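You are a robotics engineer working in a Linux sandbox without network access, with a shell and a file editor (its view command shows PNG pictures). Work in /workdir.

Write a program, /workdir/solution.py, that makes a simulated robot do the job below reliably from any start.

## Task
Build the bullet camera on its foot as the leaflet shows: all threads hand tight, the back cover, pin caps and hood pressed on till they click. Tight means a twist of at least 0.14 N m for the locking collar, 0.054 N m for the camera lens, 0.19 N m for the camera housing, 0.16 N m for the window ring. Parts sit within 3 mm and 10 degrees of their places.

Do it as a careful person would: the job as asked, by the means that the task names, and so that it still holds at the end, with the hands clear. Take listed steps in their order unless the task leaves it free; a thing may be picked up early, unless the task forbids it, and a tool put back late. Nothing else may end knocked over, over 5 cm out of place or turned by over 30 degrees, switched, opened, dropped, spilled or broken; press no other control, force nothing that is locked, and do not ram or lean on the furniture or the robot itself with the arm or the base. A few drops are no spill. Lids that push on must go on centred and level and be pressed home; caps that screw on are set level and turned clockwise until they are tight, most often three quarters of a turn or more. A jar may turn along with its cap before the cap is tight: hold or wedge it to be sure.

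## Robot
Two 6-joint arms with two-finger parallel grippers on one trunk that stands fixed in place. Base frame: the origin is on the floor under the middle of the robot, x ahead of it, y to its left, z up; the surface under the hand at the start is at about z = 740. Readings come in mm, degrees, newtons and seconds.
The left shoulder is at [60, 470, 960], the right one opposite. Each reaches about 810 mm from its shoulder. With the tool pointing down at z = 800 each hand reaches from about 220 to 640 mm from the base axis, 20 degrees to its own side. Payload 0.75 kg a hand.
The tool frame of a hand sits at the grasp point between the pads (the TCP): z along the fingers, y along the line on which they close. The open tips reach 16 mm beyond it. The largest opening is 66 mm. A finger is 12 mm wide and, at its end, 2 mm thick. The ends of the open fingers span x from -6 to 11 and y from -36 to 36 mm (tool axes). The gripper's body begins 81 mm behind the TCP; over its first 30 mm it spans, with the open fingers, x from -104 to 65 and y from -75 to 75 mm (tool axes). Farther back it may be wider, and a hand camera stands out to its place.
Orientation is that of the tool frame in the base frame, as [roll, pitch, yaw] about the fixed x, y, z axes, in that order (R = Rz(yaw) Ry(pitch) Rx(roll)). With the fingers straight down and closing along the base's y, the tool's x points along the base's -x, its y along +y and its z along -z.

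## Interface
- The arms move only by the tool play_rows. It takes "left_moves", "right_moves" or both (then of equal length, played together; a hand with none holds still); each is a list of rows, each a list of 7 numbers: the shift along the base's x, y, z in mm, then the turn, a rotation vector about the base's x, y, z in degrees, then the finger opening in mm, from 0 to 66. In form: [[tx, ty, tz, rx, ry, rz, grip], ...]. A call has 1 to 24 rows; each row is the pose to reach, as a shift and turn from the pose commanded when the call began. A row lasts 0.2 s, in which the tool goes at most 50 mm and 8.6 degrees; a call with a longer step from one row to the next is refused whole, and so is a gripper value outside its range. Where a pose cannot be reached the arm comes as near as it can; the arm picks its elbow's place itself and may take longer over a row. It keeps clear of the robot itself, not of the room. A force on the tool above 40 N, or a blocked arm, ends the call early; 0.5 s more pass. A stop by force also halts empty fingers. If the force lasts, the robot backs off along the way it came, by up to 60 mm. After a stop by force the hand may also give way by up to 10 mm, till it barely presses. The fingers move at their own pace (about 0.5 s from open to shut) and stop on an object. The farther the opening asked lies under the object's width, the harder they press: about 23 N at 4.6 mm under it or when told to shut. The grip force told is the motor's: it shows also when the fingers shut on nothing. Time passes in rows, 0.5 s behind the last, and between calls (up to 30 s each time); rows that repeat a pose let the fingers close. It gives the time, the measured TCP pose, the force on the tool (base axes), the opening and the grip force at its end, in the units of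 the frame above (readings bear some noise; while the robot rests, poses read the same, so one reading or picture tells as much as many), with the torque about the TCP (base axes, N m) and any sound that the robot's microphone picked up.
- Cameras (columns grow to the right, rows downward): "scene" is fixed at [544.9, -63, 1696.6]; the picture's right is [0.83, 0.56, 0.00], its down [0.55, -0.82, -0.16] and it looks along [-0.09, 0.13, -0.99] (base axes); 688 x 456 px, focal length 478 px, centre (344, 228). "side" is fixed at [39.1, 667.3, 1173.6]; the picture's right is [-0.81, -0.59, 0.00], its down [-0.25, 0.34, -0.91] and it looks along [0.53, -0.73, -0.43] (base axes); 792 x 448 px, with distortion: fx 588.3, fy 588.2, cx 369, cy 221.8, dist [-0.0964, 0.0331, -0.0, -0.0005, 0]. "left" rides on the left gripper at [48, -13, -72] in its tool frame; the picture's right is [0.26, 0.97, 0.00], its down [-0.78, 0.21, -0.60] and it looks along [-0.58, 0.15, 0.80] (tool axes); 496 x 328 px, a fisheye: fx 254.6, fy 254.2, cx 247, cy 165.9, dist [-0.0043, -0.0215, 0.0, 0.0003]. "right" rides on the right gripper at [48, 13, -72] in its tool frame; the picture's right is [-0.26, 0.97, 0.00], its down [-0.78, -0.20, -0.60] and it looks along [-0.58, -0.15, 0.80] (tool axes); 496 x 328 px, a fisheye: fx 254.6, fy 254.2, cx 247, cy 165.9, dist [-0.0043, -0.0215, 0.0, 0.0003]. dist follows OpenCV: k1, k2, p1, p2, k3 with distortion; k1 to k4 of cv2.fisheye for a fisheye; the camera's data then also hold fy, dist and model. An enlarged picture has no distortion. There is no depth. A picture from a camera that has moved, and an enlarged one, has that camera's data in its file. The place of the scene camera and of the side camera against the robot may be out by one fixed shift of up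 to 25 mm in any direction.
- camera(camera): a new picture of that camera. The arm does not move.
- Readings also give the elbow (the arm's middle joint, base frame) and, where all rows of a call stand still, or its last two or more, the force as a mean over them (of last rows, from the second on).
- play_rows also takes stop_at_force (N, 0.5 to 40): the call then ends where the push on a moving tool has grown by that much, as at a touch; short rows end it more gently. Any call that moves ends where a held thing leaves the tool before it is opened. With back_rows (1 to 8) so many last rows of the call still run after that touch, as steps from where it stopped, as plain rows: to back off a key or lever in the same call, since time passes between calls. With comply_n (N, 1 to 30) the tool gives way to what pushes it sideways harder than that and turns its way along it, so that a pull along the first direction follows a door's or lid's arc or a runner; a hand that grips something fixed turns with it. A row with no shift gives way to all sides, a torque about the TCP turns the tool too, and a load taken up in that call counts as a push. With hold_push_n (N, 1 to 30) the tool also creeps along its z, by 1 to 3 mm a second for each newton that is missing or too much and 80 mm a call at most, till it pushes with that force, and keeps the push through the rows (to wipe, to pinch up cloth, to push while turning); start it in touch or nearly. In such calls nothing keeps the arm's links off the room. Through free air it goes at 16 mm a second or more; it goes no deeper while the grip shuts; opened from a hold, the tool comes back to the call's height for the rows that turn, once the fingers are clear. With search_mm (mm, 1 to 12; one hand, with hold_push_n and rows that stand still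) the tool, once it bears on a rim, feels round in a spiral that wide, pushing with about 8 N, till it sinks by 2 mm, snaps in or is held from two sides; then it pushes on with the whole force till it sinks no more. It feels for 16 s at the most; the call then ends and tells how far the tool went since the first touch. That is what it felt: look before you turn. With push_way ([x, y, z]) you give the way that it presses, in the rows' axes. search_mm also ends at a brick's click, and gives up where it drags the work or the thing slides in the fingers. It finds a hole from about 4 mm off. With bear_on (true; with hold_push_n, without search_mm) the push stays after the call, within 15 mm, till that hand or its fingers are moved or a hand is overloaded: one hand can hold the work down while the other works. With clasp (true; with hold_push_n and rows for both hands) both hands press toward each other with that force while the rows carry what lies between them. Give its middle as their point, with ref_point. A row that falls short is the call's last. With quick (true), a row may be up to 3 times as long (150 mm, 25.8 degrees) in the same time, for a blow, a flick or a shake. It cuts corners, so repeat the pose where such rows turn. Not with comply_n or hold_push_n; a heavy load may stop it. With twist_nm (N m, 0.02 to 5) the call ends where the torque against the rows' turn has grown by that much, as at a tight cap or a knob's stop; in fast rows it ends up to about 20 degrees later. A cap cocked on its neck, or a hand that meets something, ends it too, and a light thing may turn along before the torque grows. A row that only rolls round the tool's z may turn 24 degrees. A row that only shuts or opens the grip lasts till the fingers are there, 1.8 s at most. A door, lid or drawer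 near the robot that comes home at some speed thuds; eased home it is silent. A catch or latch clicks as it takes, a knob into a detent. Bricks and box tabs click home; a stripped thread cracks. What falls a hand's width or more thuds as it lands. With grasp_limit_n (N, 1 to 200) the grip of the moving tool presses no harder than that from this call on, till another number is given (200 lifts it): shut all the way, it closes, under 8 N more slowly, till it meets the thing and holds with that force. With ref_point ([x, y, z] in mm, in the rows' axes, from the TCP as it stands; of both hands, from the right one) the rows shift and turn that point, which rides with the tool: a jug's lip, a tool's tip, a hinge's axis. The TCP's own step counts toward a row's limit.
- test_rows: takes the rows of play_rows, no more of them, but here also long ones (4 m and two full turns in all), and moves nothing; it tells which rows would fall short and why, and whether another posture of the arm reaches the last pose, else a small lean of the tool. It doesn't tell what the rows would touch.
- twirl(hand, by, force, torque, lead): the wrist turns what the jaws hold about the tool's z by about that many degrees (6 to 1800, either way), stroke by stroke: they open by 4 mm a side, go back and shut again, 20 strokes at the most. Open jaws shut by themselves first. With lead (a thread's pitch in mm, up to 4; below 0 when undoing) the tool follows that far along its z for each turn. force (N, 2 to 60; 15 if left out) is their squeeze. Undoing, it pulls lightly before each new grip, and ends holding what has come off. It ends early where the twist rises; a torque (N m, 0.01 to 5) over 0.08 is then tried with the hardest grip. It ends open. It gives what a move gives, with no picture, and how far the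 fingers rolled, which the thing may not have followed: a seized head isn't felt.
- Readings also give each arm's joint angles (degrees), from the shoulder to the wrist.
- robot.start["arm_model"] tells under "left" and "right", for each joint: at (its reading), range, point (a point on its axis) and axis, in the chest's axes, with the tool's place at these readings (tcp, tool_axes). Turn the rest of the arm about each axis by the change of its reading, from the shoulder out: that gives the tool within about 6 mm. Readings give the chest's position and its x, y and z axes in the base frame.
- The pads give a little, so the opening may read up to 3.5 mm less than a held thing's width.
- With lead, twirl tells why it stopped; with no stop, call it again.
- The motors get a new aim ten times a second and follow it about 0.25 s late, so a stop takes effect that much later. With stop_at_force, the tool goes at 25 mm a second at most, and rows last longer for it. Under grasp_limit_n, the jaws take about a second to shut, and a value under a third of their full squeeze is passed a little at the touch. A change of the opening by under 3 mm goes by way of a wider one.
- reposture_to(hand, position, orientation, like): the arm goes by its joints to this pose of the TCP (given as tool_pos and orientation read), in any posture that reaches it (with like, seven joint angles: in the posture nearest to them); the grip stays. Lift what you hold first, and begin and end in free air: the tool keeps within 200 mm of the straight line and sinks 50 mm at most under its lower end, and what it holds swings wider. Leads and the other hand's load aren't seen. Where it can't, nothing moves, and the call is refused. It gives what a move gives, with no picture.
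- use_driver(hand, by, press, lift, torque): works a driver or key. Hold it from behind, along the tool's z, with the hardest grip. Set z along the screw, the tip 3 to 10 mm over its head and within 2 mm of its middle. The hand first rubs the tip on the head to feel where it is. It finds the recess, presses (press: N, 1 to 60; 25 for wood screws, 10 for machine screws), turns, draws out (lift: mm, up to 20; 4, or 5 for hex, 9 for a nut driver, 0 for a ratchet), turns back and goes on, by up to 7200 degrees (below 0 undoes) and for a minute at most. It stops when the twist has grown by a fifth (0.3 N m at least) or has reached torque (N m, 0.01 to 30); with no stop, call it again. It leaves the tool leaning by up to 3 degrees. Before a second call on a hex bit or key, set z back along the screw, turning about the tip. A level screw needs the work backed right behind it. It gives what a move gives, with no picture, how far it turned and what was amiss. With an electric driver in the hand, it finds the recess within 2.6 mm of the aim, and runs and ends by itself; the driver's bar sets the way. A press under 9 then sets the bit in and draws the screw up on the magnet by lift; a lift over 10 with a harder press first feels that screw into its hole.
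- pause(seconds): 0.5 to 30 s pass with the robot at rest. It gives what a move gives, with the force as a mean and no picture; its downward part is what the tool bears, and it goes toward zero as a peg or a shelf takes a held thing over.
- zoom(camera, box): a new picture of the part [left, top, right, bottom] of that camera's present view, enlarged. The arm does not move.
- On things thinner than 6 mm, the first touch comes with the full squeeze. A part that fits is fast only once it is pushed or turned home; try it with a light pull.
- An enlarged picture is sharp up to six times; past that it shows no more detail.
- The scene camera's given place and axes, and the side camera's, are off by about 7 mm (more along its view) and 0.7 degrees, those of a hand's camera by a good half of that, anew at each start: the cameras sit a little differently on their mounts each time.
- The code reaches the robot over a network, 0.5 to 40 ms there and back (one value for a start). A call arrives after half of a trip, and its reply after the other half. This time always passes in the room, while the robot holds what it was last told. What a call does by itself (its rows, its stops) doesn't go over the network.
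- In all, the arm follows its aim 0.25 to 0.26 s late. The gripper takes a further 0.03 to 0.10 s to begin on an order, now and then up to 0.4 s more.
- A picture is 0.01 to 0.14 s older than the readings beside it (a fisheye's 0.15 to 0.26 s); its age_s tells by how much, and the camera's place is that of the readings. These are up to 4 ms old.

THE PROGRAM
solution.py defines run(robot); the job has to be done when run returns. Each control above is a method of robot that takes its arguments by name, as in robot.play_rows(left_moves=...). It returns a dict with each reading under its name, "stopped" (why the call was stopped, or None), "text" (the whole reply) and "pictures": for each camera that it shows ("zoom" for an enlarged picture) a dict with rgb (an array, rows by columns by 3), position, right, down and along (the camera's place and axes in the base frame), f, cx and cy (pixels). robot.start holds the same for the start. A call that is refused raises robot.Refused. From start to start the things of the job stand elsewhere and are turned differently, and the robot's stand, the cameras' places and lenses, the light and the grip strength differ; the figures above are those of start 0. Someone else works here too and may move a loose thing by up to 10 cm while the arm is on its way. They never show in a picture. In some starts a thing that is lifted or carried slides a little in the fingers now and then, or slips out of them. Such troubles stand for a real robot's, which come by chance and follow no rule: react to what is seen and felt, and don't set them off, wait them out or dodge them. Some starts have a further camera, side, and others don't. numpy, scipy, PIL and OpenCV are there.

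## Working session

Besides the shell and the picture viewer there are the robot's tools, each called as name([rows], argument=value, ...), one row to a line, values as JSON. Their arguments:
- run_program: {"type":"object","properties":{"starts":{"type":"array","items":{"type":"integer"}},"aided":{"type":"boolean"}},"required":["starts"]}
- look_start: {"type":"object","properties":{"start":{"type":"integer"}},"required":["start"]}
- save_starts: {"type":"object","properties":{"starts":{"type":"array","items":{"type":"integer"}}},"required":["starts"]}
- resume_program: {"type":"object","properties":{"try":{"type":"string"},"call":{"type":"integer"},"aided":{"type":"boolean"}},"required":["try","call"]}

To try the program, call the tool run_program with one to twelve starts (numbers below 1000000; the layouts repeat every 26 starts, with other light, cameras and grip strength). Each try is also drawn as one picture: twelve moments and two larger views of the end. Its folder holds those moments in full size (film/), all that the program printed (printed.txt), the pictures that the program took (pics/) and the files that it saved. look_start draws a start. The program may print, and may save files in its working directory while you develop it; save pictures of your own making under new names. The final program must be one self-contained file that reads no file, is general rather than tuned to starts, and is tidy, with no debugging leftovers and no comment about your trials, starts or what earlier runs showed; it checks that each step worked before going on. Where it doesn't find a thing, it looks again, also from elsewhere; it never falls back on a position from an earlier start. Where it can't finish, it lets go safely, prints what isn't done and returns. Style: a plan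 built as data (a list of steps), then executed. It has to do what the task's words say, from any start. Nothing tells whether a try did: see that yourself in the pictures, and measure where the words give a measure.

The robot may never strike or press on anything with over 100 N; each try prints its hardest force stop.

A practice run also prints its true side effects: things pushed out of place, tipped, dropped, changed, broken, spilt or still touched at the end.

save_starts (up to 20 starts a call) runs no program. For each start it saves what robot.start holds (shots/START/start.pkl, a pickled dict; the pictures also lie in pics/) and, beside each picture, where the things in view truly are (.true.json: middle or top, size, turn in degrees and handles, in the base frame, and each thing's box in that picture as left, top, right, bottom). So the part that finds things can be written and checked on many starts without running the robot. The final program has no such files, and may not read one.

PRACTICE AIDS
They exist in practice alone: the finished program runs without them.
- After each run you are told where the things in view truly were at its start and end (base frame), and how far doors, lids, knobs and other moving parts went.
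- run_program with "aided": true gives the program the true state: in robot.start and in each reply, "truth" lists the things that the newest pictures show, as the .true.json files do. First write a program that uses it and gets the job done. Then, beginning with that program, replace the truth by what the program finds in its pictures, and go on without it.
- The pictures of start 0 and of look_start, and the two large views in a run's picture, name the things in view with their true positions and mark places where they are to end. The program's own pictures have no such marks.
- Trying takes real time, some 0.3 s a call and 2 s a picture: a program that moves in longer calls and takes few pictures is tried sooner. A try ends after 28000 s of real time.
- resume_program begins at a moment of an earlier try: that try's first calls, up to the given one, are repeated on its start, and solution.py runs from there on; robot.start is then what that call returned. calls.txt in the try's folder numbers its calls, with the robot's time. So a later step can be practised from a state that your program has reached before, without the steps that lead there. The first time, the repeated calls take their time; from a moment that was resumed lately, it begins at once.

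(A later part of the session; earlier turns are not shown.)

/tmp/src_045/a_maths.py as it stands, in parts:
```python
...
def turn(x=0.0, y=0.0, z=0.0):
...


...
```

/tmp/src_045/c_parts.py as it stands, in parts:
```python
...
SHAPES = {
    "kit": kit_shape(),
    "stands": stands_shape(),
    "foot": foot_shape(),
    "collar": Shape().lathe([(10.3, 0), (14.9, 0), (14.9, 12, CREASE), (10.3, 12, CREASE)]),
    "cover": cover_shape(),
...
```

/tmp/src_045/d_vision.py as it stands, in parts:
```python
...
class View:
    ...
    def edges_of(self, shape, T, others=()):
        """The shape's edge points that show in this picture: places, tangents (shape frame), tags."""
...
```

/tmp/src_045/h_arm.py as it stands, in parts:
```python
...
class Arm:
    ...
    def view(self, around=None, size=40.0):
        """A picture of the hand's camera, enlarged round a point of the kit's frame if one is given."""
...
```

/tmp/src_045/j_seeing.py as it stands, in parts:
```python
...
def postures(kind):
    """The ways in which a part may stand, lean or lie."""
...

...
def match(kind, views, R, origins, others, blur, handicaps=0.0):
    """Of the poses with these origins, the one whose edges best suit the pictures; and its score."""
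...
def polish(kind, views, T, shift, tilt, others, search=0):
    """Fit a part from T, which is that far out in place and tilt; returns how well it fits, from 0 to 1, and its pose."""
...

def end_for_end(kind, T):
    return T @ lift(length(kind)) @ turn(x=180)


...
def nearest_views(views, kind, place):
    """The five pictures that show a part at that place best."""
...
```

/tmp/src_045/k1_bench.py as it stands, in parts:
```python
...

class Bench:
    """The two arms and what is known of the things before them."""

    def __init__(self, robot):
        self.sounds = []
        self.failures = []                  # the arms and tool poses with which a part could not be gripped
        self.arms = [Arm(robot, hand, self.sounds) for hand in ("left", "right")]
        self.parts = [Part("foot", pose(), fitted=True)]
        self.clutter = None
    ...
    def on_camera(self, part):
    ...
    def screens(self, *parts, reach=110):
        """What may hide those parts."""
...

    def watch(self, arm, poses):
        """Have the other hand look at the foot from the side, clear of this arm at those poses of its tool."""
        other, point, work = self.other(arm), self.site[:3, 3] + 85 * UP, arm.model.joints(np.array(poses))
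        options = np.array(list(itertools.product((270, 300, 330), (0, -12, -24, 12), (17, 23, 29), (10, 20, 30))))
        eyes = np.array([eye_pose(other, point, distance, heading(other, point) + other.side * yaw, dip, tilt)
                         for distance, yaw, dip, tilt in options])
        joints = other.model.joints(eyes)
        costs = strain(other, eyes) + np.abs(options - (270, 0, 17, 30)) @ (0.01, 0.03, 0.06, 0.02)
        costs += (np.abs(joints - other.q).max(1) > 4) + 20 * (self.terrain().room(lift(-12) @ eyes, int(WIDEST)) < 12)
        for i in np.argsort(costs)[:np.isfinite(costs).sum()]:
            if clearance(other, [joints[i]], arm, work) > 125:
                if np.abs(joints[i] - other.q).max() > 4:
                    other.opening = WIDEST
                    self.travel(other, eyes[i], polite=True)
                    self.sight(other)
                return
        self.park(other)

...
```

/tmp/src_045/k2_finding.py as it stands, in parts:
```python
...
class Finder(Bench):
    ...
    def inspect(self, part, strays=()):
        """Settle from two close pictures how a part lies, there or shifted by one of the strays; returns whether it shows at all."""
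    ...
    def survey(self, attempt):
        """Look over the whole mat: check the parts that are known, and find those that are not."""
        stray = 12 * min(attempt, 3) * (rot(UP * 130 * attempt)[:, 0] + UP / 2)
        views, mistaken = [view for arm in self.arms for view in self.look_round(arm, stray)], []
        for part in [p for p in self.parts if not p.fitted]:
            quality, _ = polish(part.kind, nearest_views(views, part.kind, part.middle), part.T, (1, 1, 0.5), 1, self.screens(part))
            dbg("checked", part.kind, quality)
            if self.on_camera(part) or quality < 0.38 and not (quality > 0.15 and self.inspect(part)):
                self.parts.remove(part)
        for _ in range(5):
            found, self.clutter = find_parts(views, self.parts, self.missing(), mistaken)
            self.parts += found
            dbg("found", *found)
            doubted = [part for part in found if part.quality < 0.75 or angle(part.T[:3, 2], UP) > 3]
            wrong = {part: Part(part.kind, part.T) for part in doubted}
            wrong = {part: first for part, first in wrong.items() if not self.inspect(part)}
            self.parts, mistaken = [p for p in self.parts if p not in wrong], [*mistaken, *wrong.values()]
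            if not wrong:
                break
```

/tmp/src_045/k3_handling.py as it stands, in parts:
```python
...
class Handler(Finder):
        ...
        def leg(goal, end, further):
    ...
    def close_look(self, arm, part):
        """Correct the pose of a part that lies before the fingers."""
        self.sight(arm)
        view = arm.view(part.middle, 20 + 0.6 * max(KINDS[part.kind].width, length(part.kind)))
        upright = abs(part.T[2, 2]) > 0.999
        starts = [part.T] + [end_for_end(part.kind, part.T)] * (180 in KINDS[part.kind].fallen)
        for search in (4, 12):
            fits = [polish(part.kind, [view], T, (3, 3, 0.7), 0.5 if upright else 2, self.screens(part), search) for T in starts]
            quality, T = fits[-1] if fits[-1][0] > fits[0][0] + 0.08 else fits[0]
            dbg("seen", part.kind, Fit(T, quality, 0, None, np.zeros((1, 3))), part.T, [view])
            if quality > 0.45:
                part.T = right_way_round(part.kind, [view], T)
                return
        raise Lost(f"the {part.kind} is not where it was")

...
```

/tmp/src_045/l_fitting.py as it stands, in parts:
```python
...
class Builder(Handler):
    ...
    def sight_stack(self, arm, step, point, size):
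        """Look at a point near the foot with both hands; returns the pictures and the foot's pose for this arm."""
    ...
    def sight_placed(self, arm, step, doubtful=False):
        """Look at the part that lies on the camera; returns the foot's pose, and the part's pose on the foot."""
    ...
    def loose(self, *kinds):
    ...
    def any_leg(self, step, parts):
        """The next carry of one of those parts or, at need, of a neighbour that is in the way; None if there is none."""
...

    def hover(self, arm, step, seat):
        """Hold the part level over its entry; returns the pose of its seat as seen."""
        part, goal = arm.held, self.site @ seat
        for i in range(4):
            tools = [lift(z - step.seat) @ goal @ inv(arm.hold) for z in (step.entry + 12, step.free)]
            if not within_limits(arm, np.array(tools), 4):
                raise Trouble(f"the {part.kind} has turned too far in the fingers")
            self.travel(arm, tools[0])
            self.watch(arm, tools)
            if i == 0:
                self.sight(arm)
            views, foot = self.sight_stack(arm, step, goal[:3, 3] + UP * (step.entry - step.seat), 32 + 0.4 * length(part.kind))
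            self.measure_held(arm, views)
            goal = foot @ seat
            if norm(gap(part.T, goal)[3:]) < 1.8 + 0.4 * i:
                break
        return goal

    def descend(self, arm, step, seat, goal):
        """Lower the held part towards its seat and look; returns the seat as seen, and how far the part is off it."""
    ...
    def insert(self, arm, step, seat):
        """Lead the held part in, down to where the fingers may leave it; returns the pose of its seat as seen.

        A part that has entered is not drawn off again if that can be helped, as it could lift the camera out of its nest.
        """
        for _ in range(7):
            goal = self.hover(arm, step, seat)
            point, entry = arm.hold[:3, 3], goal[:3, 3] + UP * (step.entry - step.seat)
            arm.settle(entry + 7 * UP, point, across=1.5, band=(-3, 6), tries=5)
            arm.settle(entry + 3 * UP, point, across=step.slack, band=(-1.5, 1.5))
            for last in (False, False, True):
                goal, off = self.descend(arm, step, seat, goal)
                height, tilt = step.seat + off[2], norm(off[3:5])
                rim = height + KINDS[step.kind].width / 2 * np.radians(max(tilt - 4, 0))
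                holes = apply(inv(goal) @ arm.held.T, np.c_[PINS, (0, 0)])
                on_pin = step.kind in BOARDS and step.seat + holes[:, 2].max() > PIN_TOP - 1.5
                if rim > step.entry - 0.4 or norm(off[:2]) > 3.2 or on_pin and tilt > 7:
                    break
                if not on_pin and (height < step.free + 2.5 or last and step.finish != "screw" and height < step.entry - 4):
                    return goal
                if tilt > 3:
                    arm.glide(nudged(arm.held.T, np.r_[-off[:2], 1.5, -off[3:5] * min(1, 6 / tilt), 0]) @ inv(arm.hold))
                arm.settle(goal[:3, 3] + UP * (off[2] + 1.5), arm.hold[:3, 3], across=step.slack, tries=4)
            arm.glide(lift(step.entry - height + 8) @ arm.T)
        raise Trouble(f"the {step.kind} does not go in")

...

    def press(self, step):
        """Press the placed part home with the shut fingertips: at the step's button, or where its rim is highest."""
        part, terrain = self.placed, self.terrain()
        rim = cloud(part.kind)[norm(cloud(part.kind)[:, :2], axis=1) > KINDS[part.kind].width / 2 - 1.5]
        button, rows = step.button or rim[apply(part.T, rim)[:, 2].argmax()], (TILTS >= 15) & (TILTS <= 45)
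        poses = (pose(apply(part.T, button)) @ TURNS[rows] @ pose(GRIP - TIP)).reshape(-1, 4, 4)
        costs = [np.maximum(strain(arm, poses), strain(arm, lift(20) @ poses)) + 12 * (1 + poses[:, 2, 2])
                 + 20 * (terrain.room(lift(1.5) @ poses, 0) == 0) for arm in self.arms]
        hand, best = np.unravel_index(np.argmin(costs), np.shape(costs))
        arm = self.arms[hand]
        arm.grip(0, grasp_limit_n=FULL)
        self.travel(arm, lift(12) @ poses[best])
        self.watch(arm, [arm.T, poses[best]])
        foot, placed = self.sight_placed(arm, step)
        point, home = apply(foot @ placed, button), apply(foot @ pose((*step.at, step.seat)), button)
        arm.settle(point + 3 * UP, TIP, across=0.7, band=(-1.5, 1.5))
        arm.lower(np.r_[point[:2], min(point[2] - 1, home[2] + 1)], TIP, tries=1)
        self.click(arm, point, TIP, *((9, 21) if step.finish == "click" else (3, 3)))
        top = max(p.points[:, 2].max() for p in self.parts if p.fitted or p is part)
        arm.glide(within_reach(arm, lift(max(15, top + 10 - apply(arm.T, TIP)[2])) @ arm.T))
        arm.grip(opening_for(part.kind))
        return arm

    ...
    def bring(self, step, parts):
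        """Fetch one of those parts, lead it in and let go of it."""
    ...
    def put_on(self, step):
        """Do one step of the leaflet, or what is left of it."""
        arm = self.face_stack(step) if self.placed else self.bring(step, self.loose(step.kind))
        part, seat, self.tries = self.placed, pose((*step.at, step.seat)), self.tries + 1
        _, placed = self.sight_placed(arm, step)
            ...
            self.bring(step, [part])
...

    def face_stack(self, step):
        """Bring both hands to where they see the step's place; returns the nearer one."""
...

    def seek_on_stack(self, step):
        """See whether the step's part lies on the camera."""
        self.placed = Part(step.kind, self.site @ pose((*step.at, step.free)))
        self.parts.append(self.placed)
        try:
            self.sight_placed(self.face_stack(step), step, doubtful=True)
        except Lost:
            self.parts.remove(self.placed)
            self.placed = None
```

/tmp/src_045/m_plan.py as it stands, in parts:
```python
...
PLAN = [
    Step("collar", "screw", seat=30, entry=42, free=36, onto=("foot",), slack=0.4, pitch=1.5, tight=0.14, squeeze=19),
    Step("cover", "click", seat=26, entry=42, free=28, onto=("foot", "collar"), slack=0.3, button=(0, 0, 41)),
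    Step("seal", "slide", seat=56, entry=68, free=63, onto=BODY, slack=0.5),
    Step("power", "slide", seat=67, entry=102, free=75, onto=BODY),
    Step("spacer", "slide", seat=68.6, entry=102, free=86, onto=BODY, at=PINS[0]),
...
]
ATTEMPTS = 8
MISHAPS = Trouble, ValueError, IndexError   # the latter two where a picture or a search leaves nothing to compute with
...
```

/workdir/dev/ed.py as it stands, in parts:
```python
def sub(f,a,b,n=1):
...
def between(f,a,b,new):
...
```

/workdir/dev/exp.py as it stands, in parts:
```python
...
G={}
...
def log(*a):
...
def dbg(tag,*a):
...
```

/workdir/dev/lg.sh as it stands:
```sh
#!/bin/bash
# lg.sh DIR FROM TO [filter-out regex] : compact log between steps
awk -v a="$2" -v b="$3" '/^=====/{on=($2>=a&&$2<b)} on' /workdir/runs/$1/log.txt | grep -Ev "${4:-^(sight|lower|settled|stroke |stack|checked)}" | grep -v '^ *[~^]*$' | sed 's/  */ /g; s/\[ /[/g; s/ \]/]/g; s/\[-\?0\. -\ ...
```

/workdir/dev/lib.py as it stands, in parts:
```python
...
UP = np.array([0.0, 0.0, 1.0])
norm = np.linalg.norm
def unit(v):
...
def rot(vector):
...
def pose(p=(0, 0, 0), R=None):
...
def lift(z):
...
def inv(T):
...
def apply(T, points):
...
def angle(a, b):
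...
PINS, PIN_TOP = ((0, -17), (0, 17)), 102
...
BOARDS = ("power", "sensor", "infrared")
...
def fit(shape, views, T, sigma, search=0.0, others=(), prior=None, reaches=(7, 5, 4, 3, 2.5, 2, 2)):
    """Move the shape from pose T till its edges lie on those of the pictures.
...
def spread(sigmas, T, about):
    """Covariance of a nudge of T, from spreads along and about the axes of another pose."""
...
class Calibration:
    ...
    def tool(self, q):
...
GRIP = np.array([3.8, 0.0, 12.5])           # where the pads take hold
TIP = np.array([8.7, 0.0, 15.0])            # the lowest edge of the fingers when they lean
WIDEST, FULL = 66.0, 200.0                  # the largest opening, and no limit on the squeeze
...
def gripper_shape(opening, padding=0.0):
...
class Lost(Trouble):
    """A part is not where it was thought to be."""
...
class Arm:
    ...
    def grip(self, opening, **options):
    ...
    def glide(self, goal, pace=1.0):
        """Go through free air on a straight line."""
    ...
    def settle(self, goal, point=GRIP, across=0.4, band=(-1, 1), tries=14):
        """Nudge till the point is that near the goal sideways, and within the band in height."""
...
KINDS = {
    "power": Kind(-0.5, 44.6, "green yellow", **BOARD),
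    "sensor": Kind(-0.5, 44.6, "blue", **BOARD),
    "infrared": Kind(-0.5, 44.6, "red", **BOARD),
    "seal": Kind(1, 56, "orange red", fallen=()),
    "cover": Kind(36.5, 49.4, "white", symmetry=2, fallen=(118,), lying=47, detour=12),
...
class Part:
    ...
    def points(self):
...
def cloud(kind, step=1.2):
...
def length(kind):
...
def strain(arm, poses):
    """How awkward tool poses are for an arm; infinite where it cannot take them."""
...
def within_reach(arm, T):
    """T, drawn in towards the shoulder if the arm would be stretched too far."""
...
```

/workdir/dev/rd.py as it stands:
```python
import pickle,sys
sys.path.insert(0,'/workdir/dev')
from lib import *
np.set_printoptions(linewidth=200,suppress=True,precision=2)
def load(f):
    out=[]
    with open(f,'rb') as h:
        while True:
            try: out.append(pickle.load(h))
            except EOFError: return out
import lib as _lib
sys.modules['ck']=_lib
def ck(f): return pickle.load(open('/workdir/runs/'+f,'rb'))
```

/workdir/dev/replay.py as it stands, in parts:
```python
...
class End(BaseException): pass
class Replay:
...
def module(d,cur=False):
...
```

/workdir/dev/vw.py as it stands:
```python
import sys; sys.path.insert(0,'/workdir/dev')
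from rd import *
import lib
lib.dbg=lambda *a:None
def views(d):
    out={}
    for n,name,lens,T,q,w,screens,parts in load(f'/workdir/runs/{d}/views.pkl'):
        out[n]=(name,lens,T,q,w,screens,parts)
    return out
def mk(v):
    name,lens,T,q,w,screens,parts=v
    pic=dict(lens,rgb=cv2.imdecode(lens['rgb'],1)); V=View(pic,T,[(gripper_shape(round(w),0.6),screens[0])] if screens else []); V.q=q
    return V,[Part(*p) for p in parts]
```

View /tmp/a.png

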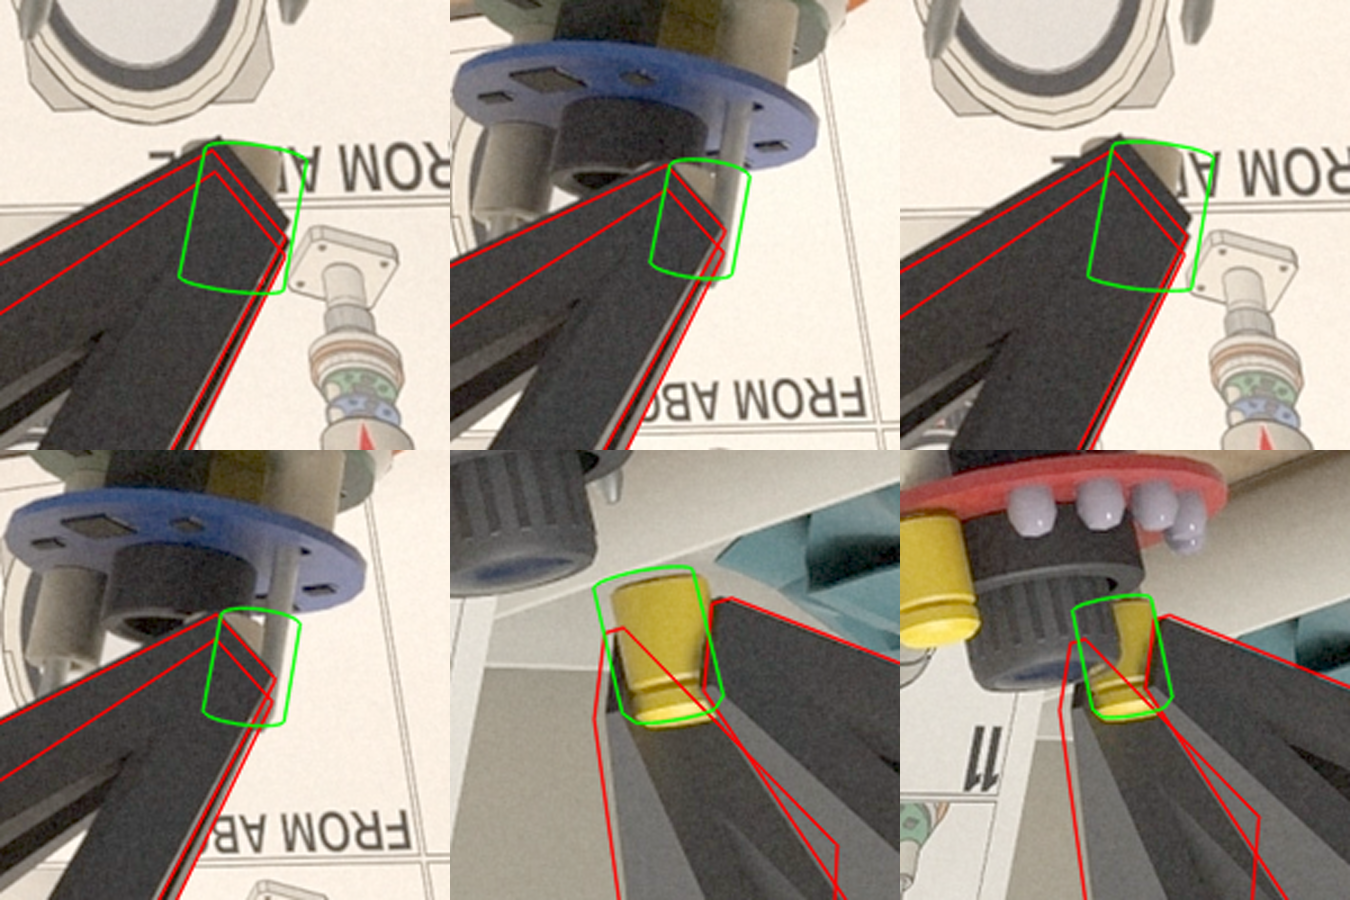

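```bash
cd /workdir; cat > /tmp/e2.py <<'EOF'
import sys; sys.path.insert(0,'dev')
from ed import *
L='src/l_fitting.py'; S='src/j_seeing.py'; H='src/k3_handling.py'; P='src/m_plan.py'; B='src/k1_bench.py'; F='src/k2_finding.py'
# A
sub(L,'''        top = max(p.points[:, 2].max() for p in self.parts if p.fitted or p is part)
        arm.glide(within_reach(arm, lift(max(15, top + 10 - apply(arm.T, TIP)[2])) @ arm.T))
''','''        arm.glide(lift(15) @ arm.T)
        self.rise_clear(arm)
''')
sub(L,'''        arm = self.arms[hand]
        arm.grip(0, grasp_limit_n=FULL)
''','''        arm = self.arms[hand]
        self.rise_clear(arm)
        arm.grip(0, grasp_limit_n=FULL)
''')
sub(L,'''    def press(self, step):''','''    def rise_clear(self, arm):
        """Lift fingertips that are by the camera till they can open and shut over all of it."""
        tip = apply(arm.T, TIP)
        rise = max(p.points[:, 2].max() for p in self.parts if p.fitted or p is self.placed) + 12 - tip[2]
        if rise > 3 and norm((tip - self.site[:3, 3])[:2]) < 60:
            arm.glide(within_reach(arm, lift(rise) @ arm.T))

    def press(self, step):''')
# B
sub(H,'''        raise Lost(f"the {part.kind} is not where it was")''','''        part.quality = 0.0
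        raise Lost(f"the {part.kind} is not where it was")''')
sub(F,'''            quality, _ = polish(part.kind, nearest_views(views, part.kind, part.middle), part.T, (1, 1, 0.5), 1, self.screens(part))
            dbg("checked", part.kind, quality)
            if self.on_camera(part) or quality < 0.38 and not (quality > 0.15 and self.inspect(part)):
''','''            nearest = nearest_views(views, part.kind, part.middle)
            quality, _ = polish(part.kind, nearest, part.T, (1, 1, 0.5), 1, self.screens(part))
            dbg("checked", part.kind, quality)
            if self.on_camera(part) or min(quality, part.quality) < 0.38 and not (quality > 0.15 and self.inspect(part)):
''')
# C
sub(B,'''    def watch(self, arm, poses):
        """Have the other hand look at the foot from the side, clear of this arm at those poses of its tool."""
''','''    def watch(self, arm, poses, vantage=0):
        """Have the other hand look at the foot from the side, clear of this arm at those poses of its tool."""
''')
sub(B,'''        costs = strain(other, eyes) + np.abs(options - (270, 0, 17, 30)) @ (0.01, 0.03, 0.06, 0.02)
''','''        amiss = np.abs(options - (270, *VANTAGES[vantage % len(VANTAGES)], 30)) @ (0.01, 0.03, 0.06, 0.02)
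        costs = strain(other, eyes) + amiss * (3 if vantage else 1)
''')
sub(B,'''class Bench:''','''VANTAGES = (0, 17), (-24, 29), (12, 29), (-24, 17)      # the yaw and dip of the watching hand's view, by preference


class Bench:''')
sub(L,'def hover(self, arm, step, seat):','def hover(self, arm, step, seat, vantage):')
sub(L,'''            self.watch(arm, tools)
            if i == 0:''','''            self.watch(arm, tools, vantage)
            if i == 0:''')
between(L,'''        for _ in range(7):
            goal = self.hover''','''                if tilt > 3:''','''        for attempt in range(7):
            goal = self.hover(arm, step, seat, attempt if step.at in PINS else 0)
            point, entry = arm.hold[:3, 3], goal[:3, 3] + UP * (step.entry - step.seat)
            arm.settle(entry + 7 * UP, point, across=1.5, band=(-3, 6), tries=5)
            arm.settle(entry + 3 * UP, point, across=step.slack, band=(-1.5, 1.5))
            for push in range(3):
                goal, off = self.descend(arm, step, seat, goal)
                height, aside, tilt = step.seat + off[2], norm(off[:2]), norm(off[3:5])
                rim = height + KINDS[step.kind].width / 2 * np.radians(max(tilt - 4, 0))
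                holes = apply(inv(goal) @ arm.held.T, np.c_[PINS, (0, 0)])
                on_pin = step.kind in BOARDS and step.seat + holes[:, 2].max() > PIN_TOP - 1.5
                beside_pin = step.at in PINS and aside > 2
                if rim > step.entry - 0.4 or aside > 3.2 or on_pin and tilt > 7 or beside_pin and push > 0:
                    break
                deep = height < step.free + 2.5 or push == 2 and step.finish != "screw" and height < step.entry - 4
                if deep and not on_pin and not beside_pin:
                    return goal
''')
# D
sub(S,'''def end_for_end(kind, T):''','''def stray_pose(kind, views, board, others):
    """The best pose of a small part that rests beside the pins on a board's upper face; and how well it fits."""
    ticks, options = np.arange(-4.8, 5, 0.8), []
    patch = np.array(list(itertools.product(ticks, ticks, [0])))
    for R, way in itertools.product(postures(kind), range(0, 360, 30)):
        middle = R[:, 2] * length(kind) / 2
        places = 16.5 * rot(UP * way)[:, 0] + patch + UP * (middle[2] - (cloud(kind) @ R[2]).min())
        places = places[cdist(places[:, :2], PINS).min(1) > 6]
        if len(places):
            options.append(match(kind, views, R, apply(board, places) - middle, others, 3))
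    results = [polish(kind, views, T, (1.5, 1.5, 0.7), 2, others) for _, T in sorted(options, key=lambda o: -o[0])[:12]]
    return max(results, key=lambda result: result[0])


def end_for_end(kind, T):''')
between(L,'''    def seek_on_stack(self, step):''',None,'''    def seek_on_stack(self, step):
        """See whether the step's part lies on the camera: at its place, or astray on the topmost board."""
        arm = self.face_stack(step)
        self.placed = Part(step.kind, self.site @ pose((*step.at, step.free)))
        self.parts.append(self.placed)
        with contextlib.suppress(Lost):
            self.sight_placed(arm, step, doubtful=True)
            return
        self.parts.remove(self.placed)
        self.placed = None
        if step.at in PINS:
            views, foot = self.sight_stack(arm, step, self.site[:3, 3] + UP * step.seat, 45)
            fitted = [(p.shape, p.T) for p in self.parts if p.fitted]
            quality, T = stray_pose(step.kind, views, foot @ lift(step.seat), fitted)
            dbg("stray", quality, T[:3, 3], angle(T[:3, 2], UP))
            if quality > 0.5:
                self.parts.append(Part(step.kind, self.site @ inv(foot) @ T))
''')
sub(L,'''        arm = self.face_stack(step) if self.placed else self.bring(step, self.loose(step.kind))
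''','''        strays = [part for part in self.loose(step.kind) if self.on_camera(part)]
        arm = self.face_stack(step) if self.placed else self.bring(step, strays or self.loose(step.kind))
''')
sub(P,'ATTEMPTS = 8','ATTEMPTS = 10')
EOF
python /tmp/e2.py && python dev/build.py && cat > /tmp/t5.py <<'EOF'
import sys,time,re; sys.path.insert(0,'/workdir/dev')
from vw import *
from lib import *
def two(V,n):
    (a,parts),(b,_)=mk(V[n]),mk(V[n+1]); b.screens+=a.screens; a.slop=b.slop=0.03,1.2
    return [a,b],parts
for run,kind,h,ns in (('045_start161','spacer',81.2,(104,108,112,120,126)),('045_start157','cap',94.5,(180,182))):
    V=views(run)
    for n in ns:
        vs,parts=two(V,n); others=[(p.shape,p.T) for p in parts if p.fitted]; t=time.time()
        q,T=stray_pose(kind,vs,parts[0].T@lift(h),others); print(run,n,'%.2f'%q,apply(T,UP*length(kind)/2).round(1),'tilt %.0f  %.1fs'%(angle(T[:3,2],UP),time.time()-t))
# no stray there
for run in ('045_start162','045_start166','045_start156'):
    V=views(run); L=open(f'/workdir/runs/{run}/log.txt').read(); seen=0
    for m in list(re.finditer(r'placed v(\d+) (spacer|cap) .*at \[.* ([\d.]+) ?\] tilt',L))[::2]:
        n,kind,z=int(m.group(1)),m.group(2),float(m.group(3)); h=min((68.6,81.2,94.5),key=lambda v:abs(v-z))
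        vs,parts=two(V,n); others=[(p.shape,p.T) for p in parts if p.fitted or norm(p.middle[:2])<25]
        q,T=stray_pose(kind,vs,parts[0].T@lift(h),others); print('  none:',run,n,kind,'%.2f'%q,apply(T,UP*length(kind)/2).round(1),'tilt %.0f'%angle(T[:3,2],UP))
EOF
python /tmp/t5.py
```

```text
045_start161 104 0.83 [-9.3 11.7 87.1] tilt 1  1.1s
045_start161 108 0.80 [-9.1 11.2 86.5] tilt 1  1.1s
045_start161 112 0.87 [-9.5 11.5 86.7] tilt 1  1.1s
045_start161 120 0.87 [-9.3 11.6 86.9] tilt 1  1.1s
045_start161 126 0.83 [-9.6 11.5 86.7] tilt 1  1.1s
045_start157 180 0.73 [ 12.3  14.9 100.2] tilt 2  1.9s
045_start157 182 0.77 [ 10.2  15.6 100.3] tilt 179  1.9s
  none: 045_start162 68 spacer 0.30 [19.6  3.3 75.6] tilt 26
  none: 045_start162 93 spacer 0.38 [  3.2 -12.7  85.7] tilt 90
  none: 045_start162 112 spacer 0.44 [ 3.4 10.4 85.6] tilt 90
  none: 045_start162 147 cap 0.47 [  2.7 -12.4  99.5] tilt 90
  none: 045_start162 156 cap 0.64 [  3.9 -10.4  99.1] tilt 90
  none: 045_start162 160 cap 1.00 [13.4  6.3 98.9] tilt 90
  none: 045_start166 62 spacer 0.45 [  5.8 -13.7  73.2] tilt 90
  none: 045_start166 85 spacer 0.37 [  7.  -13.4  85.3] tilt 90
  none: 045_start166 131 cap 0.29 [ 10.8 -13.9  98.7] tilt 90
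  none: 045_start166 135 cap 0.50 [12.7 -2.7 98.8] tilt 91
  none: 045_start166 158 cap 0.42 [14.5 -3.5 99. ] tilt 88
  none: 045_start166 162 cap 0.42 [ 7.7 15.4 98.9] tilt 90
  none: 045_start156 58 spacer 0.58 [  3.6 -12.6  72.6] tilt 90
  none: 045_start156 83 spacer 0.34 [18.9  8.8 88.1] tilt 27
  none: 045_start156 123 cap 0.37 [  3.  -11.7  98.9] tilt 90
  none: 045_start156 127 cap 0.92 [ 8.7 -5.1 98.8] tilt 90
```

```bash
cd /workdir; python - <<'EOF'
import sys; sys.path.insert(0,'dev')
from ed import *
S='src/j_seeing.py'; L='src/l_fitting.py'
sub(S,'''    return max(results, key=lambda result: result[0])


def end_for_end''','''    shown = [sum(len(view.edges_of(SHAPES[kind], T, others)[0]) for view in views) for _, T in results]
    return max(((quality * min(1, count / 100), T) for (quality, T), count in zip(results, shown)), key=lambda r: r[0])


def end_for_end''')
sub(L,'if quality > 0.5:','if quality > 0.55:')
EOF
python dev/build.py && python /tmp/t5.py & 
cd /workdir; cat > /tmp/t6.py <<'EOF'
import sys,time; sys.path.insert(0,'/workdir/dev')
import replay, numpy as np
d='/workdir/runs/045_start'+sys.argv[1]; m=replay.module(d); stop=int(sys.argv[2])
def hook(n):
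    if n>=stop: raise replay.End('stop')
try: m.run(replay.Replay(d,hook))
except replay.End as e: print(e)
b=m.G['b']; b.placed=None
for a in b.arms: a.held=None
kind=sys.argv[3]; step=m.PLAN[int(sys.argv[4])]
b.parts=[p for p in b.parts if p.fitted or not b.on_camera(p)]
print([p.kind for p in b.parts if p.fitted])
cases=[m.pose((-9.3,11.5,81.2)),m.pose((9.3,11.5,81.2)),m.pose((15,-4,81.2)),m.pose((15,-5.5,85.9))@m.turn(x=-90)] if kind=='spacer' else [m.pose((12,15,94)),m.pose((12,15,106))@m.turn(x=180)]
for T in cases:
    p=m.Part(kind,b.site@T); b.parts.append(p); t=time.time(); leg=b.any_leg(step,[p])
    print(p.middle.round(), leg and (round(leg.cost,1),leg.part.kind,leg.arm.hand,leg.last,leg.opening,leg.goal[:3,3].round(),m.apply(leg.tool,m.GRIP).round(1)),'%.1fs'%(time.time()-t)); b.parts.remove(p)
EOF
timeout 200 python /tmp/t6.py 161 640 spacer 8; wait
```

```text
045_start161 104 0.83 [-9.3 11.7 87.1] tilt 1  1.3s
045_start161 108 0.80 [-9.1 11.2 86.5] tilt 1  1.1s
045_start161 112 0.87 [-9.5 11.5 86.7] tilt 1  1.1s
045_start161 120 0.87 [-9.3 11.6 86.9] tilt 1  1.2s
045_start161 126 0.83 [-9.6 11.5 86.7] tilt 1  1.2s
045_start157 180 0.73 [ 10.   16.1 100.9] tilt 179  2.2s
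045_start157 182 0.71 [ 10.2  15.6 100.3] tilt 179  2.2s
  none: 045_start162 68 spacer 0.24 [19.6  3.3 75.6] tilt 26
  none: 045_start162 93 spacer 0.33 [  3.2 -12.7  85.7] tilt 90
  none: 045_start162 112 spacer 0.28 [11.6 15.1 88.1] tilt 26
  none: 045_start162 147 cap 0.24 [ -5.3 -12.3  99.4] tilt 90
  none: 045_start162 156 cap 0.14 [14.8 -3.  98.7] tilt 90
  none: 045_start162 160 cap 0.15 [  9.6 -19.1 101.6] tilt 25
  none: 045_start166 62 spacer 0.29 [ 6.6 13.7 75.4] tilt 25
  none: 045_start166 85 spacer 0.28 [21.2 -5.7 88.1] tilt 27
  none: 045_start166 131 cap 0.22 [ 7.8 17.4 98.6] tilt 90
  none: 045_start166 135 cap 0.14 [12.7 -2.7 98.8] tilt 91
  none: 045_start166 158 cap 0.40 [14.5 -3.5 99. ] tilt 88
  none: 045_start166 162 cap 0.22 [-2.2 12.  99.3] tilt 90
  none: 045_start156 58 spacer 0.31 [  3.7 -13.   73.9] tilt 89
  none: 045_start156 83 spacer 0.29 [ 12.7 -18.6  85.8] tilt 91
  none: 045_start156 123 cap 0.22 [  3.  -11.7  98.9] tilt 90
  none: 045_start156 127 cap 0.12 [11.8 -5.1 98.9] tilt 90
stop
['foot', 'seal', 'power', 'sensor', 'cover', 'collar', 'spacer', 'spacer', 'spacer']
[-9. 11. 87.] (np.float64(9.5), 'spacer', 'left', True, np.float64(22.0), array([ 1., 17., 81.]), array([-7.4, 11.1, 94.2])) 0.3s
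[10. 11. 87.] (np.float64(9.1), 'spacer', 'left', True, np.float64(22.0), array([ 1., 17., 81.]), array([10.6,  9.9, 94.2])) 0.3s
[15. -5. 87.] (np.float64(9.6), 'spacer', 'right', True, np.float64(22.0), array([ 1., 17., 81.]), array([17.3, -3.9, 93.3])) 0.4s
[15. -1. 86.] None 8.8s
```

```bash
cd /workdir; dev/lg.sh 045_start166 11 13 '^(sight|stroke |checked|lower|settled|stack|press|HEARD)' | head -50; echo; dev/lg.sh 045_start162 8 9 '^(sight|stroke |checked|lower|settled|stack)' | head -40; dev/lg.sh 045_start157 10 11 '^(sight|stroke |checked|lower|settled|stack)' | head -40
```

```text
===== 11 cap t 1300.8 call 1038 cpu 105 real 2029 rss 262
plan cap [-228. -132. -4.] tilt 0 cost 5.6 right lean 35 grasp 35 w 9.0 22.0 LAST t 1300.8
seen v126 cap 0.92/0 [0. -0.1 -0.1 0.1 0.1 -0.] at [-228.2 -131.7 -10.1] tilt 0.2 
closed 7.5 [-0.19 -0.97 -0.75]
held v127 cap 0.68/96 [0.1 0.1 -0.6 -0.3 -0.2 -0.] at [3.8 -19.4 110.7] tilt 0.5 
held v129 cap 0.90/60 [0.1 -0. 0.2 0.5 -0.1 0.] at [0.5 -17.3 96.4] tilt 0.3 
inserted [-0.35 0.88 1.32 -0.11 -0.11 -0.2]
placed v131 cap 0.78/138 [-0.1 1.2 -0.5 0.6 -0.5 -0.] at [0.7 -17.1 96.] tilt 0.8 
placed v133 cap 0.84/164 [-0.6 -0.4 0.3 1.1 -0.9 -0.] at [1. -17.2 96.1] tilt 2.3 
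placed v135 cap 0.91/156 [0.2 0.2 -1.8 -1.7 0.6 0.] at [1.6 -18. 94.6] tilt 0.7 
===== 12 cap t 1378.2 call 1107 cpu 113 real 2152 rss 262
plan cap [-222. -175. -6.] tilt 88 cost 24.0 right lean 10 grasp 90 w 9.0 22.0 to [-166. -59. 4.] t90 t 1378.2
seen v137 cap 0.81/0 [-1.1 -0.3 -0.6 1. -2.4 0.3] at [-217.2 -172.6 -6.5] tilt 90.8 
closed 0.0 [-0.23 0.09 0.62]
plan cap [-223. -175. -7.] tilt 91 cost 24.4 right lean 11 grasp -80 w 9.0 22.0 to [-164. -54. 4.] t90 t 1400.0
seen v138 cap 0.02/0 [-0.1 0.6 0. -0. 0. 0.] at [-217.3 -172.1 -6.5] tilt 90.8 
seen v138 cap 0.02/0 [8.2 4.7 0.3 -0.2 0.4 -0.] at [-209. -168. -6.2] tilt 90.4 
TROUBLE the cap is not where it was 
found cap q0.48 [-220. -138. -7.] t93 y38 
inspected v139 cap 0.33/0 at [-214.2 -133.8 -5.6] tilt 89.0 
placed v141 cap 0.16/168 [0.5 0.2 5.9 0.7 -0.2 0.] at [1.8 16.1 102.4] tilt 0.7 
TROUBLE no cap is in sight 
found cap q0.54 [-219. -137. -4.] t0 y-0 
inspected v143 cap 0.71/0 at [-216. -134.5 -5.8] tilt 90.5 
plan cap [-221. -138. -6.] tilt 90 cost 22.0 right lean 0 grasp 90 w 9 24.0 to [-174. -50. 5.] t90 t 1621.9
seen v145 cap 0.69/0 [-0.3 -0.2 -0.2 0.3 -0.4 -0.2] at [-216.4 -134.6 -6.] tilt 90.9 
closed 0.0 [-0.2 -2.54 2.09]
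plan cap [-221. -138. -6.] tilt 91 cost 22.1 right lean 5 grasp -87 w 9 24.0 to [-169. -49. 5.] t91 t 1644.9
seen v146 cap 0.03/0 [0.4 2.3 0. -0. 0.1 0.1] at [-215.9 -132.4 -6.] tilt 90.9 
seen v146 cap 0.03/0 [6.2 5.1 0.2 -0.2 0.3 0.1] at [-210.2 -129.5 -5.8] tilt 90.6 
TROUBLE the cap is not where it was 
found cap q0.68 [-220. -105. -4.] t0 y0 
inspected v147 cap 0.52/0 at [-222.9 -109.5 -6.2] tilt 90.2 
plan cap [-220. -104. -6.] tilt 90 cost 22.1 right lean 5 grasp 93 w 9 24.0 to [-169. -60. 5.] t90 t 1752.3
seen v149 cap 0.83/0 [1.1 -0.8 0.5 -0.6 0.4 -0.] at [-221.8 -110.3 -5.7] tilt 91.0 
closed 13.3 [-0.02 -1.64 -0.27]
held v150 cap 0.20/94 [0. -0.1 0.5 0. 0. 0.] at [-169.9 -61.7 14.5] tilt 90.3 
inspected v151 cap 0.72/0 at [-163.7 -54.7 4.] tilt 89.6 
plan cap [-169. -53. 4.] tilt 90 cost 13.0 left lean 45 grasp -45 w 9.0 22.0 LAST t 1795.2
seen v153 cap 0.91/0 [1.9 -0.3 -1. -0.2 -0.7 0.5] at [-161.8 -55.1 3.] tilt 90.3 
closed 7.5 [-0.68 -0.02 0.51]
held v154 cap 0.50/105 [-0.7 0. 1.1 -0.3 0.1 -0.] at [2.9 16.7 112.9] tilt 0.2 
held v156 cap 0.81/62 [0.4 0.5 -0.6 0.4 0.1 0.1] at [0.2 14.6 95.9] tilt 0.5 
inserted [0.32 -0.92 1.31 0.45 0.4 -0.52]
placed v158 cap 0.88/134 [0.1 -0.4 -0.4 0.3 0.4 0.] at [0.3 14.7 96.1] tilt 0.5 
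placed v160 cap 0.83/138 [0.4 0.5 -0.3 0.2 0.3 -0.] at [1.3 16.9 95.8] tilt 0.8 
placed v162 cap 0.82/133 [-0.3 -0.1 -1.3 -1.1 -1.6 0.] at [1.4 16.2 94.5] tilt 1.0 

===== 8 spacer t 991.3 call 779 cpu 135 real 1284 rss 256
TROUBLE no spacer is in sight 
found spacer q0.63 [-49. -308. -6.] t84 y63 
inspected v95 spacer 0.38/0 at [-52.6 -312.9 -5.9] tilt 88.6 
found spacer q0.45 [141. 245. -3.] t91 y94 
inspected v97 spacer 0.35/0 at [145.5 240.2 -5.5] tilt 88.4 
placed v99 spacer 0.20/118 [0.8 0.5 -9.7 -0.7 1.7 0.] at [0. 17.1 80.3] tilt 1.8 
TROUBLE no spacer is in sight 
found spacer q0.65 [-49. -308. -7.] t86 y62 
inspected v101 spacer 0.47/0 at [-52.3 -312.3 -5.6] tilt 87.3 
plan spacer [-50. -308. -5.] tilt 87 cost 27.3 right lean 10 grasp -79 w 9 24.0 to [-165. 34. 4.] t87 t 1217.6
seen v103 spacer 0.77/0 [-0.6 -0.3 0.2 -0.4 0.3 -1.] at [-52.9 -312.6 -5.4] tilt 87.7 
closed 7.5 [0.08 -0.83 0.34]
held v104 spacer 0.84/62 [-2. -0.9 0.9 1.2 -3.2 -0.1] at [-169.8 33.6 18.4] tilt 91.1 
inspected v105 spacer 0.82/0 at [-172.6 32.1 4.] tilt 90.4 
plan spacer [-167. 34. 4.] tilt 90 cost 7.0 right lean 35 grasp 55 w 9.0 22.0 LAST t 1268.1
seen v107 spacer 0.89/0 [-0.9 -0.9 -0.9 -0.3 0.9 -0.1] at [-163.2 35. 3.] tilt 88.7 
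closed 7.5 [0.67 0.53 0.69]
held v108 spacer 0.56/71 [-0.6 -0.8 -1.2 -0.1 0.4 -0.1] at [-1. 14.1 111.8] tilt 0.2 
held v110 spacer 0.79/70 [-0.4 -0.5 0.1 -0.6 0.1 0.1] at [-1.7 16.1 90.8] tilt 0.7 
inserted [-0.52 0.52 9.31 -0.7 0.33 -0.03]
placed v112 spacer 0.82/120 [-0. 0.1 0.1 -1.4 -1. 0.] at [-0.6 16.4 81.3] tilt 1.7 
===== 10 infrared t 1235.7 call 921 cpu 118 real 1572 rss 261
plan infrared [-135. 155. 12.] tilt 0 cost 1.3 left lean 15 grasp 15 w 44.6 58.0 LAST t 1235.7
seen v127 infrared 0.86/0 [0.4 0.3 0.1 0.9 0.1 0.2] at [-134.6 155.3 8.1] tilt 0.9 
closed 43.0 [-0.03 0.54 0.76]
STOPPED stopped in row 10 (left hand): the held thing left the tool; the commanded pose is now the measured one
TROUBLE the infrared left the fingers 
found infrared q0.59 [-23. 58. -0.] t173 y-148 
inspected v128 infrared 0.78/0 at [-22.2 59. 0.1] tilt 0.0 
plan infrared [-22. 59. 4.] tilt 0 cost 3.8 left lean 15 grasp 15 w 44.6 58.0 LAST t 1345.7
seen v130 infrared 0.85/0 [-0.1 0.4 0.4 0. 0.1 0.1] at [-22.2 59.4 0.5] tilt 0.1 
closed 43.8 [0.29 -0.44 -0.44]
STOPPED stopped in row 3 (left hand): the held thing left the tool; the commanded pose is now the measured one
TROUBLE the infrared left the fingers 
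plan infrared [-22. 59. 5.] tilt 0 cost 3.4 left lean 15 grasp 15 w 44.6 58.0 LAST t 1433.7
seen v131 infrared 0.80/0 [-3.8 0.9 -0.4 0.2 0.2 11.8] at [-26. 60.3 0.1] tilt 0.4 
plan infrared [-26. 60. 4.] tilt 0 cost 3.8 left lean 15 grasp 15 w 44.6 58.0 LAST t 1441.3
seen v132 infrared 0.89/0 [-0.4 0.5 0.5 -0.2 0. 0.4] at [-26.5 60.8 0.6] tilt 0.3 
closed 22.0 [2.73 -1.56 1.33]
plan infrared [-26. 61. 5.] tilt 0 cost 4.8 left lean 25 grasp 25 w 44.6 58.0 LAST t 1452.3
seen v133 infrared 0.82/0 [3.2 0.1 -0.3 -0.3 -0.4 0.1] at [-23.3 60.9 0.3] tilt 0.2 
closed 43.8 [1.39 5.42 0.38]
held v134 infrared 0.41/315 [1.5 3.9 0.2 -2.6 2. 0.7] at [2.3 4.7 116.8] tilt 3.7 
held v136 infrared 0.66/353 [0.4 0.8 0.2 3.1 -0.8 0.5] at [4.4 -2.6 124.5] tilt 2.9 
held v138 infrared 0.65/350 [0. 0.7 0.4 0.9 -0.2 -0.4] at [2. 2.4 119.6] tilt 1.0 
held v140 infrared 0.75/281 [0.1 0.1 -0.2 -0.3 0. 0.4] at [0.4 -1.3 92.3] tilt 1.3 
inserted [0.06 -0.52 -0.08 0.86 0.89 -0.06]
placed v142 infrared 0.82/309 [-0.2 -0.5 0.3 0.4 -0.4 0.] at [0.3 -1.2 92.7] tilt 0.6 
```

```bash
cd /workdir; cat > /tmp/t7.py <<'EOF'
import sys,time,re; sys.path.insert(0,'/workdir/dev')
from vw import *
from lib import *
def two(V,n):
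    (a,parts),(b,_)=mk(V[n]),mk(V[n+1]); a.screens=[(gripper_shape(round(V[n][4]+1),0.6),V[n][5][0])]; b.screens+=a.screens; a.slop=b.slop=0.03,1.2
    return [a,b],parts
V=views('045_start161')
for n in (88,90,92,94,98,100):
    vs,parts=two(V,n); tool=V[n][5][0]; pads=tool@pose(GRIP)
    sp=min([p for p in parts if p.kind=='spacer' and not p.fitted],key=lambda p:norm(p.middle-tool[:3,3])); others=[(p.shape,p.T) for p in parts if p.fitted]
    ray=unit(sp.middle-vs[0].T[:3,3]); out=[]
    for d in (-5,-4,-3,-2,-1,0,1,2):
        st=pose(ray*d)@sp.T; f=fit(SHAPES['spacer'],vs,st,spread((1.5,0.4,1.5,1,1,1),st,pads),0,others,reaches=(7,5,4,3,2.5,2))
        out.append('%d:%.2f/%d@%.1f'%(d,f.share,f.count,(apply(f.T,UP*7.5)-pads[:3,3])@ray))
    print(n,' '.join(out))
EOF
python /tmp/t7.py; for r in 030 033 036 038; do grep -h "===== 99" runs/${r}_*/log.txt | awk '{printf "%s/%s ", $7, $11}'; echo; done
```

```text
88 -5:0.33/78@-4.5 -4:0.18/72@-3.1 -3:0.38/76@-1.4 -2:0.39/76@-1.3 -1:0.34/73@-0.8 0:0.39/77@0.2 1:0.23/82@1.1 2:0.11/83@2.9
90 -5:0.80/59@-3.9 -4:0.70/60@-2.4 -3:0.72/61@-1.7 -2:0.71/63@-1.3 -1:0.63/71@-0.6 0:0.63/78@0.7 1:0.70/81@1.8 2:0.63/81@1.9
92 -5:0.65/54@-1.9 -4:0.63/59@-0.7 -3:0.62/63@-0.5 -2:0.66/73@0.5 -1:0.67/75@0.5 0:0.65/75@0.6 1:0.41/79@2.1 2:0.33/80@3.2
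94 -5:0.83/59@-3.7 -4:0.81/59@-3.6 -3:0.76/62@-1.6 -2:0.68/62@-1.6 -1:0.67/67@-0.9 0:0.56/72@0.6 1:0.66/79@1.7 2:0.69/80@2.0
98 -5:0.65/72@-2.9 -4:0.69/67@-2.2 -3:0.71/68@-1.3 -2:0.65/75@-0.8 -1:0.66/82@0.4 0:0.63/87@1.4 1:0.65/88@2.0 2:0.67/89@2.1
100 -5:0.57/61@-1.1 -4:0.58/66@-1.1 -3:0.63/82@0.1 -2:0.63/83@0.5 -1:0.61/85@0.5 0:0.60/85@0.5 1:0.33/94@3.0 2:0.33/95@3.1


1766/3710 1820/4011 1551/3698 1535/3481 1561/3480 1666/3580 1725/3831 1575/3485 
1794/4831 1934/5857 1403/4151 1386/4100 1558/4493 1529/4347 1629/4600 1544/4511 1670/4999 2666/4916 1759/5232 1669/4642 
```

```bash
cd /workdir; cat > /tmp/t8.py <<'EOF'
import glob,re,numpy as np
for f in sorted(glob.glob('/workdir/runs/045_start*/log.txt')):
    txt=open(f).read(); secs=re.split(r'(?m)^===== ',txt)[1:]; out=[]; ins=[]
    for s in secs:
        n,kind=s.split()[:2]
        k=len(re.findall(r'(?m)^inserted',s))
        if k>1: ins.append(f'{kind}x{k}')
        if kind in('collar','lens','housing','window'):
            th=re.findall(r'(?m)^thread (\S+) (\S+) (\S+)',s); sw=re.findall(r'(?m)^swing True (\d) (\d) .* (\S+)$',s)
            if th: out.append(f"{kind[:4]} left{float(th[-1][0]):.1f} idle{float(th[-1][1]):.1f} res{th[-1][2]} tw"+','.join(('S' if b=='1' else '')+'%.2f'%float(c) for a,b,c in sw[-3:]))
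    print(f.split('/')[-2][-3:],'snaps',txt.count('HEARD snap'),set(re.findall(r'HEARD (.*)',txt))-{'snap'},' '.join(ins)); print('    ',' | '.join(out))
EOF
python /tmp/t8.py
```

```text
156 snaps 4 set() 
     coll left0.3 idle0.1 res2 tw0.12,0.17,0.20 | lens left-0.0 idle0.0 res2 tw0.06,S-0.07,S0.01 | hous left-0.1 idle0.0 res2 tw0.03,0.38,S-0.31 | wind left-0.1 idle0.1 res2 tw0.04,0.30,0.27
157 snaps 2 set() sensorx2 capx2
     coll left0.3 idle0.0 res2 tw0.01,0.20,S-0.30 | lens left-0.1 idle1.7 res0 tw0.11,0.10,0.14
158 snaps 4 set() 
     coll left0.4 idle0.4 res2 twS-0.29,0.11,0.20 | lens left-0.0 idle0.0 res2 tw0.00,0.18,S-0.11 | hous left0.1 idle0.0 res2 tw0.11,0.43,S-0.58 | wind left0.1 idle0.1 res2 tw0.05,0.32,0.21
159 snaps 4 set() 
     coll left0.4 idle0.0 res2 tw0.03,0.20,S-0.17 | lens left-0.1 idle0.1 res2 tw0.09,0.12,0.15 | hous left0.1 idle0.0 res2 tw0.04,0.38,0.35 | wind left0.0 idle0.0 res2 tw0.03,0.27,S-0.24
160 snaps 4 set() capx4
     coll left0.3 idle0.0 res2 tw0.03,0.33,S-0.29 | lens left0.0 idle0.0 res2 tw0.01,0.15,S-0.03 | hous left-0.0 idle0.0 res2 tw0.09,S-0.39,S-0.36 | wind left-0.5 idle0.2 res2 tw0.03,S-0.43,S-0.38
161 snaps 1 set() sensorx2 spacerx3
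     coll left0.3 idle0.0 res2 tw0.01,0.19,S-0.18
162 snaps 4 set() spacerx2 infraredx2
     coll left0.3 idle0.0 res2 tw0.21,0.12,0.19 | lens left-0.2 idle0.0 res2 tw0.05,S-0.11,0.16 | hous left0.3 idle0.0 res2 tw0.16,S-0.23,S-0.26 | wind left-0.3 idle0.0 res2 tw0.07,0.29,0.26
163 snaps 4 set() 
     coll left0.6 idle0.0 res2 tw0.13,S-0.20,0.30 | lens left-0.1 idle0.0 res2 tw0.11,S-0.08,0.18 | hous left-0.5 idle0.0 res2 tw0.02,S-0.34,S-0.31 | wind left-0.6 idle0.0 res2 tw0.02,0.31,S-0.47
164 snaps 4 set() 
     coll left0.3 idle0.0 res2 tw0.17,0.22,0.24 | lens left-0.1 idle1.6 res0 tw0.00,0.13,0.01 | hous left0.3 idle0.0 res2 tw0.03,S-0.44,S-0.19 | wind left-0.8 idle0.0 res2 tw0.11,0.23,S-0.03
165 snaps 4 set() windowx2
     coll left0.4 idle0.0 res2 tw0.03,0.25,S-0.24 | lens left-0.2 idle0.0 res2 tw0.05,0.18,S-0.15 | hous left0.1 idle1.0 res2 tw0.17,S-0.53,S-0.47 | wind left0.1 idle0.5 res2 tw0.09,0.22,0.32
166 snaps 4 set() infraredx2
     coll left0.6 idle0.1 res2 tw0.02,0.31,0.20 | lens left-0.0 idle2.2 res0 tw0.14,0.03,0.12 | hous left0.1 idle0.0 res2 tw-0.01,0.35,S-0.55 | wind left-0.1 idle0.0 res2 tw0.17,S-0.46,S-0.39
167 snaps 4 set() sensorx2 infraredx2
     coll left0.3 idle0.0 res2 tw0.03,0.27,0.24 | lens left-0.1 idle0.0 res2 tw0.01,0.15,S-0.05 | hous left-0.3 idle0.0 res2 tw0.04,0.28,0.53 | wind left-0.1 idle0.0 res2 twS0.14,0.10,S-0.45
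```

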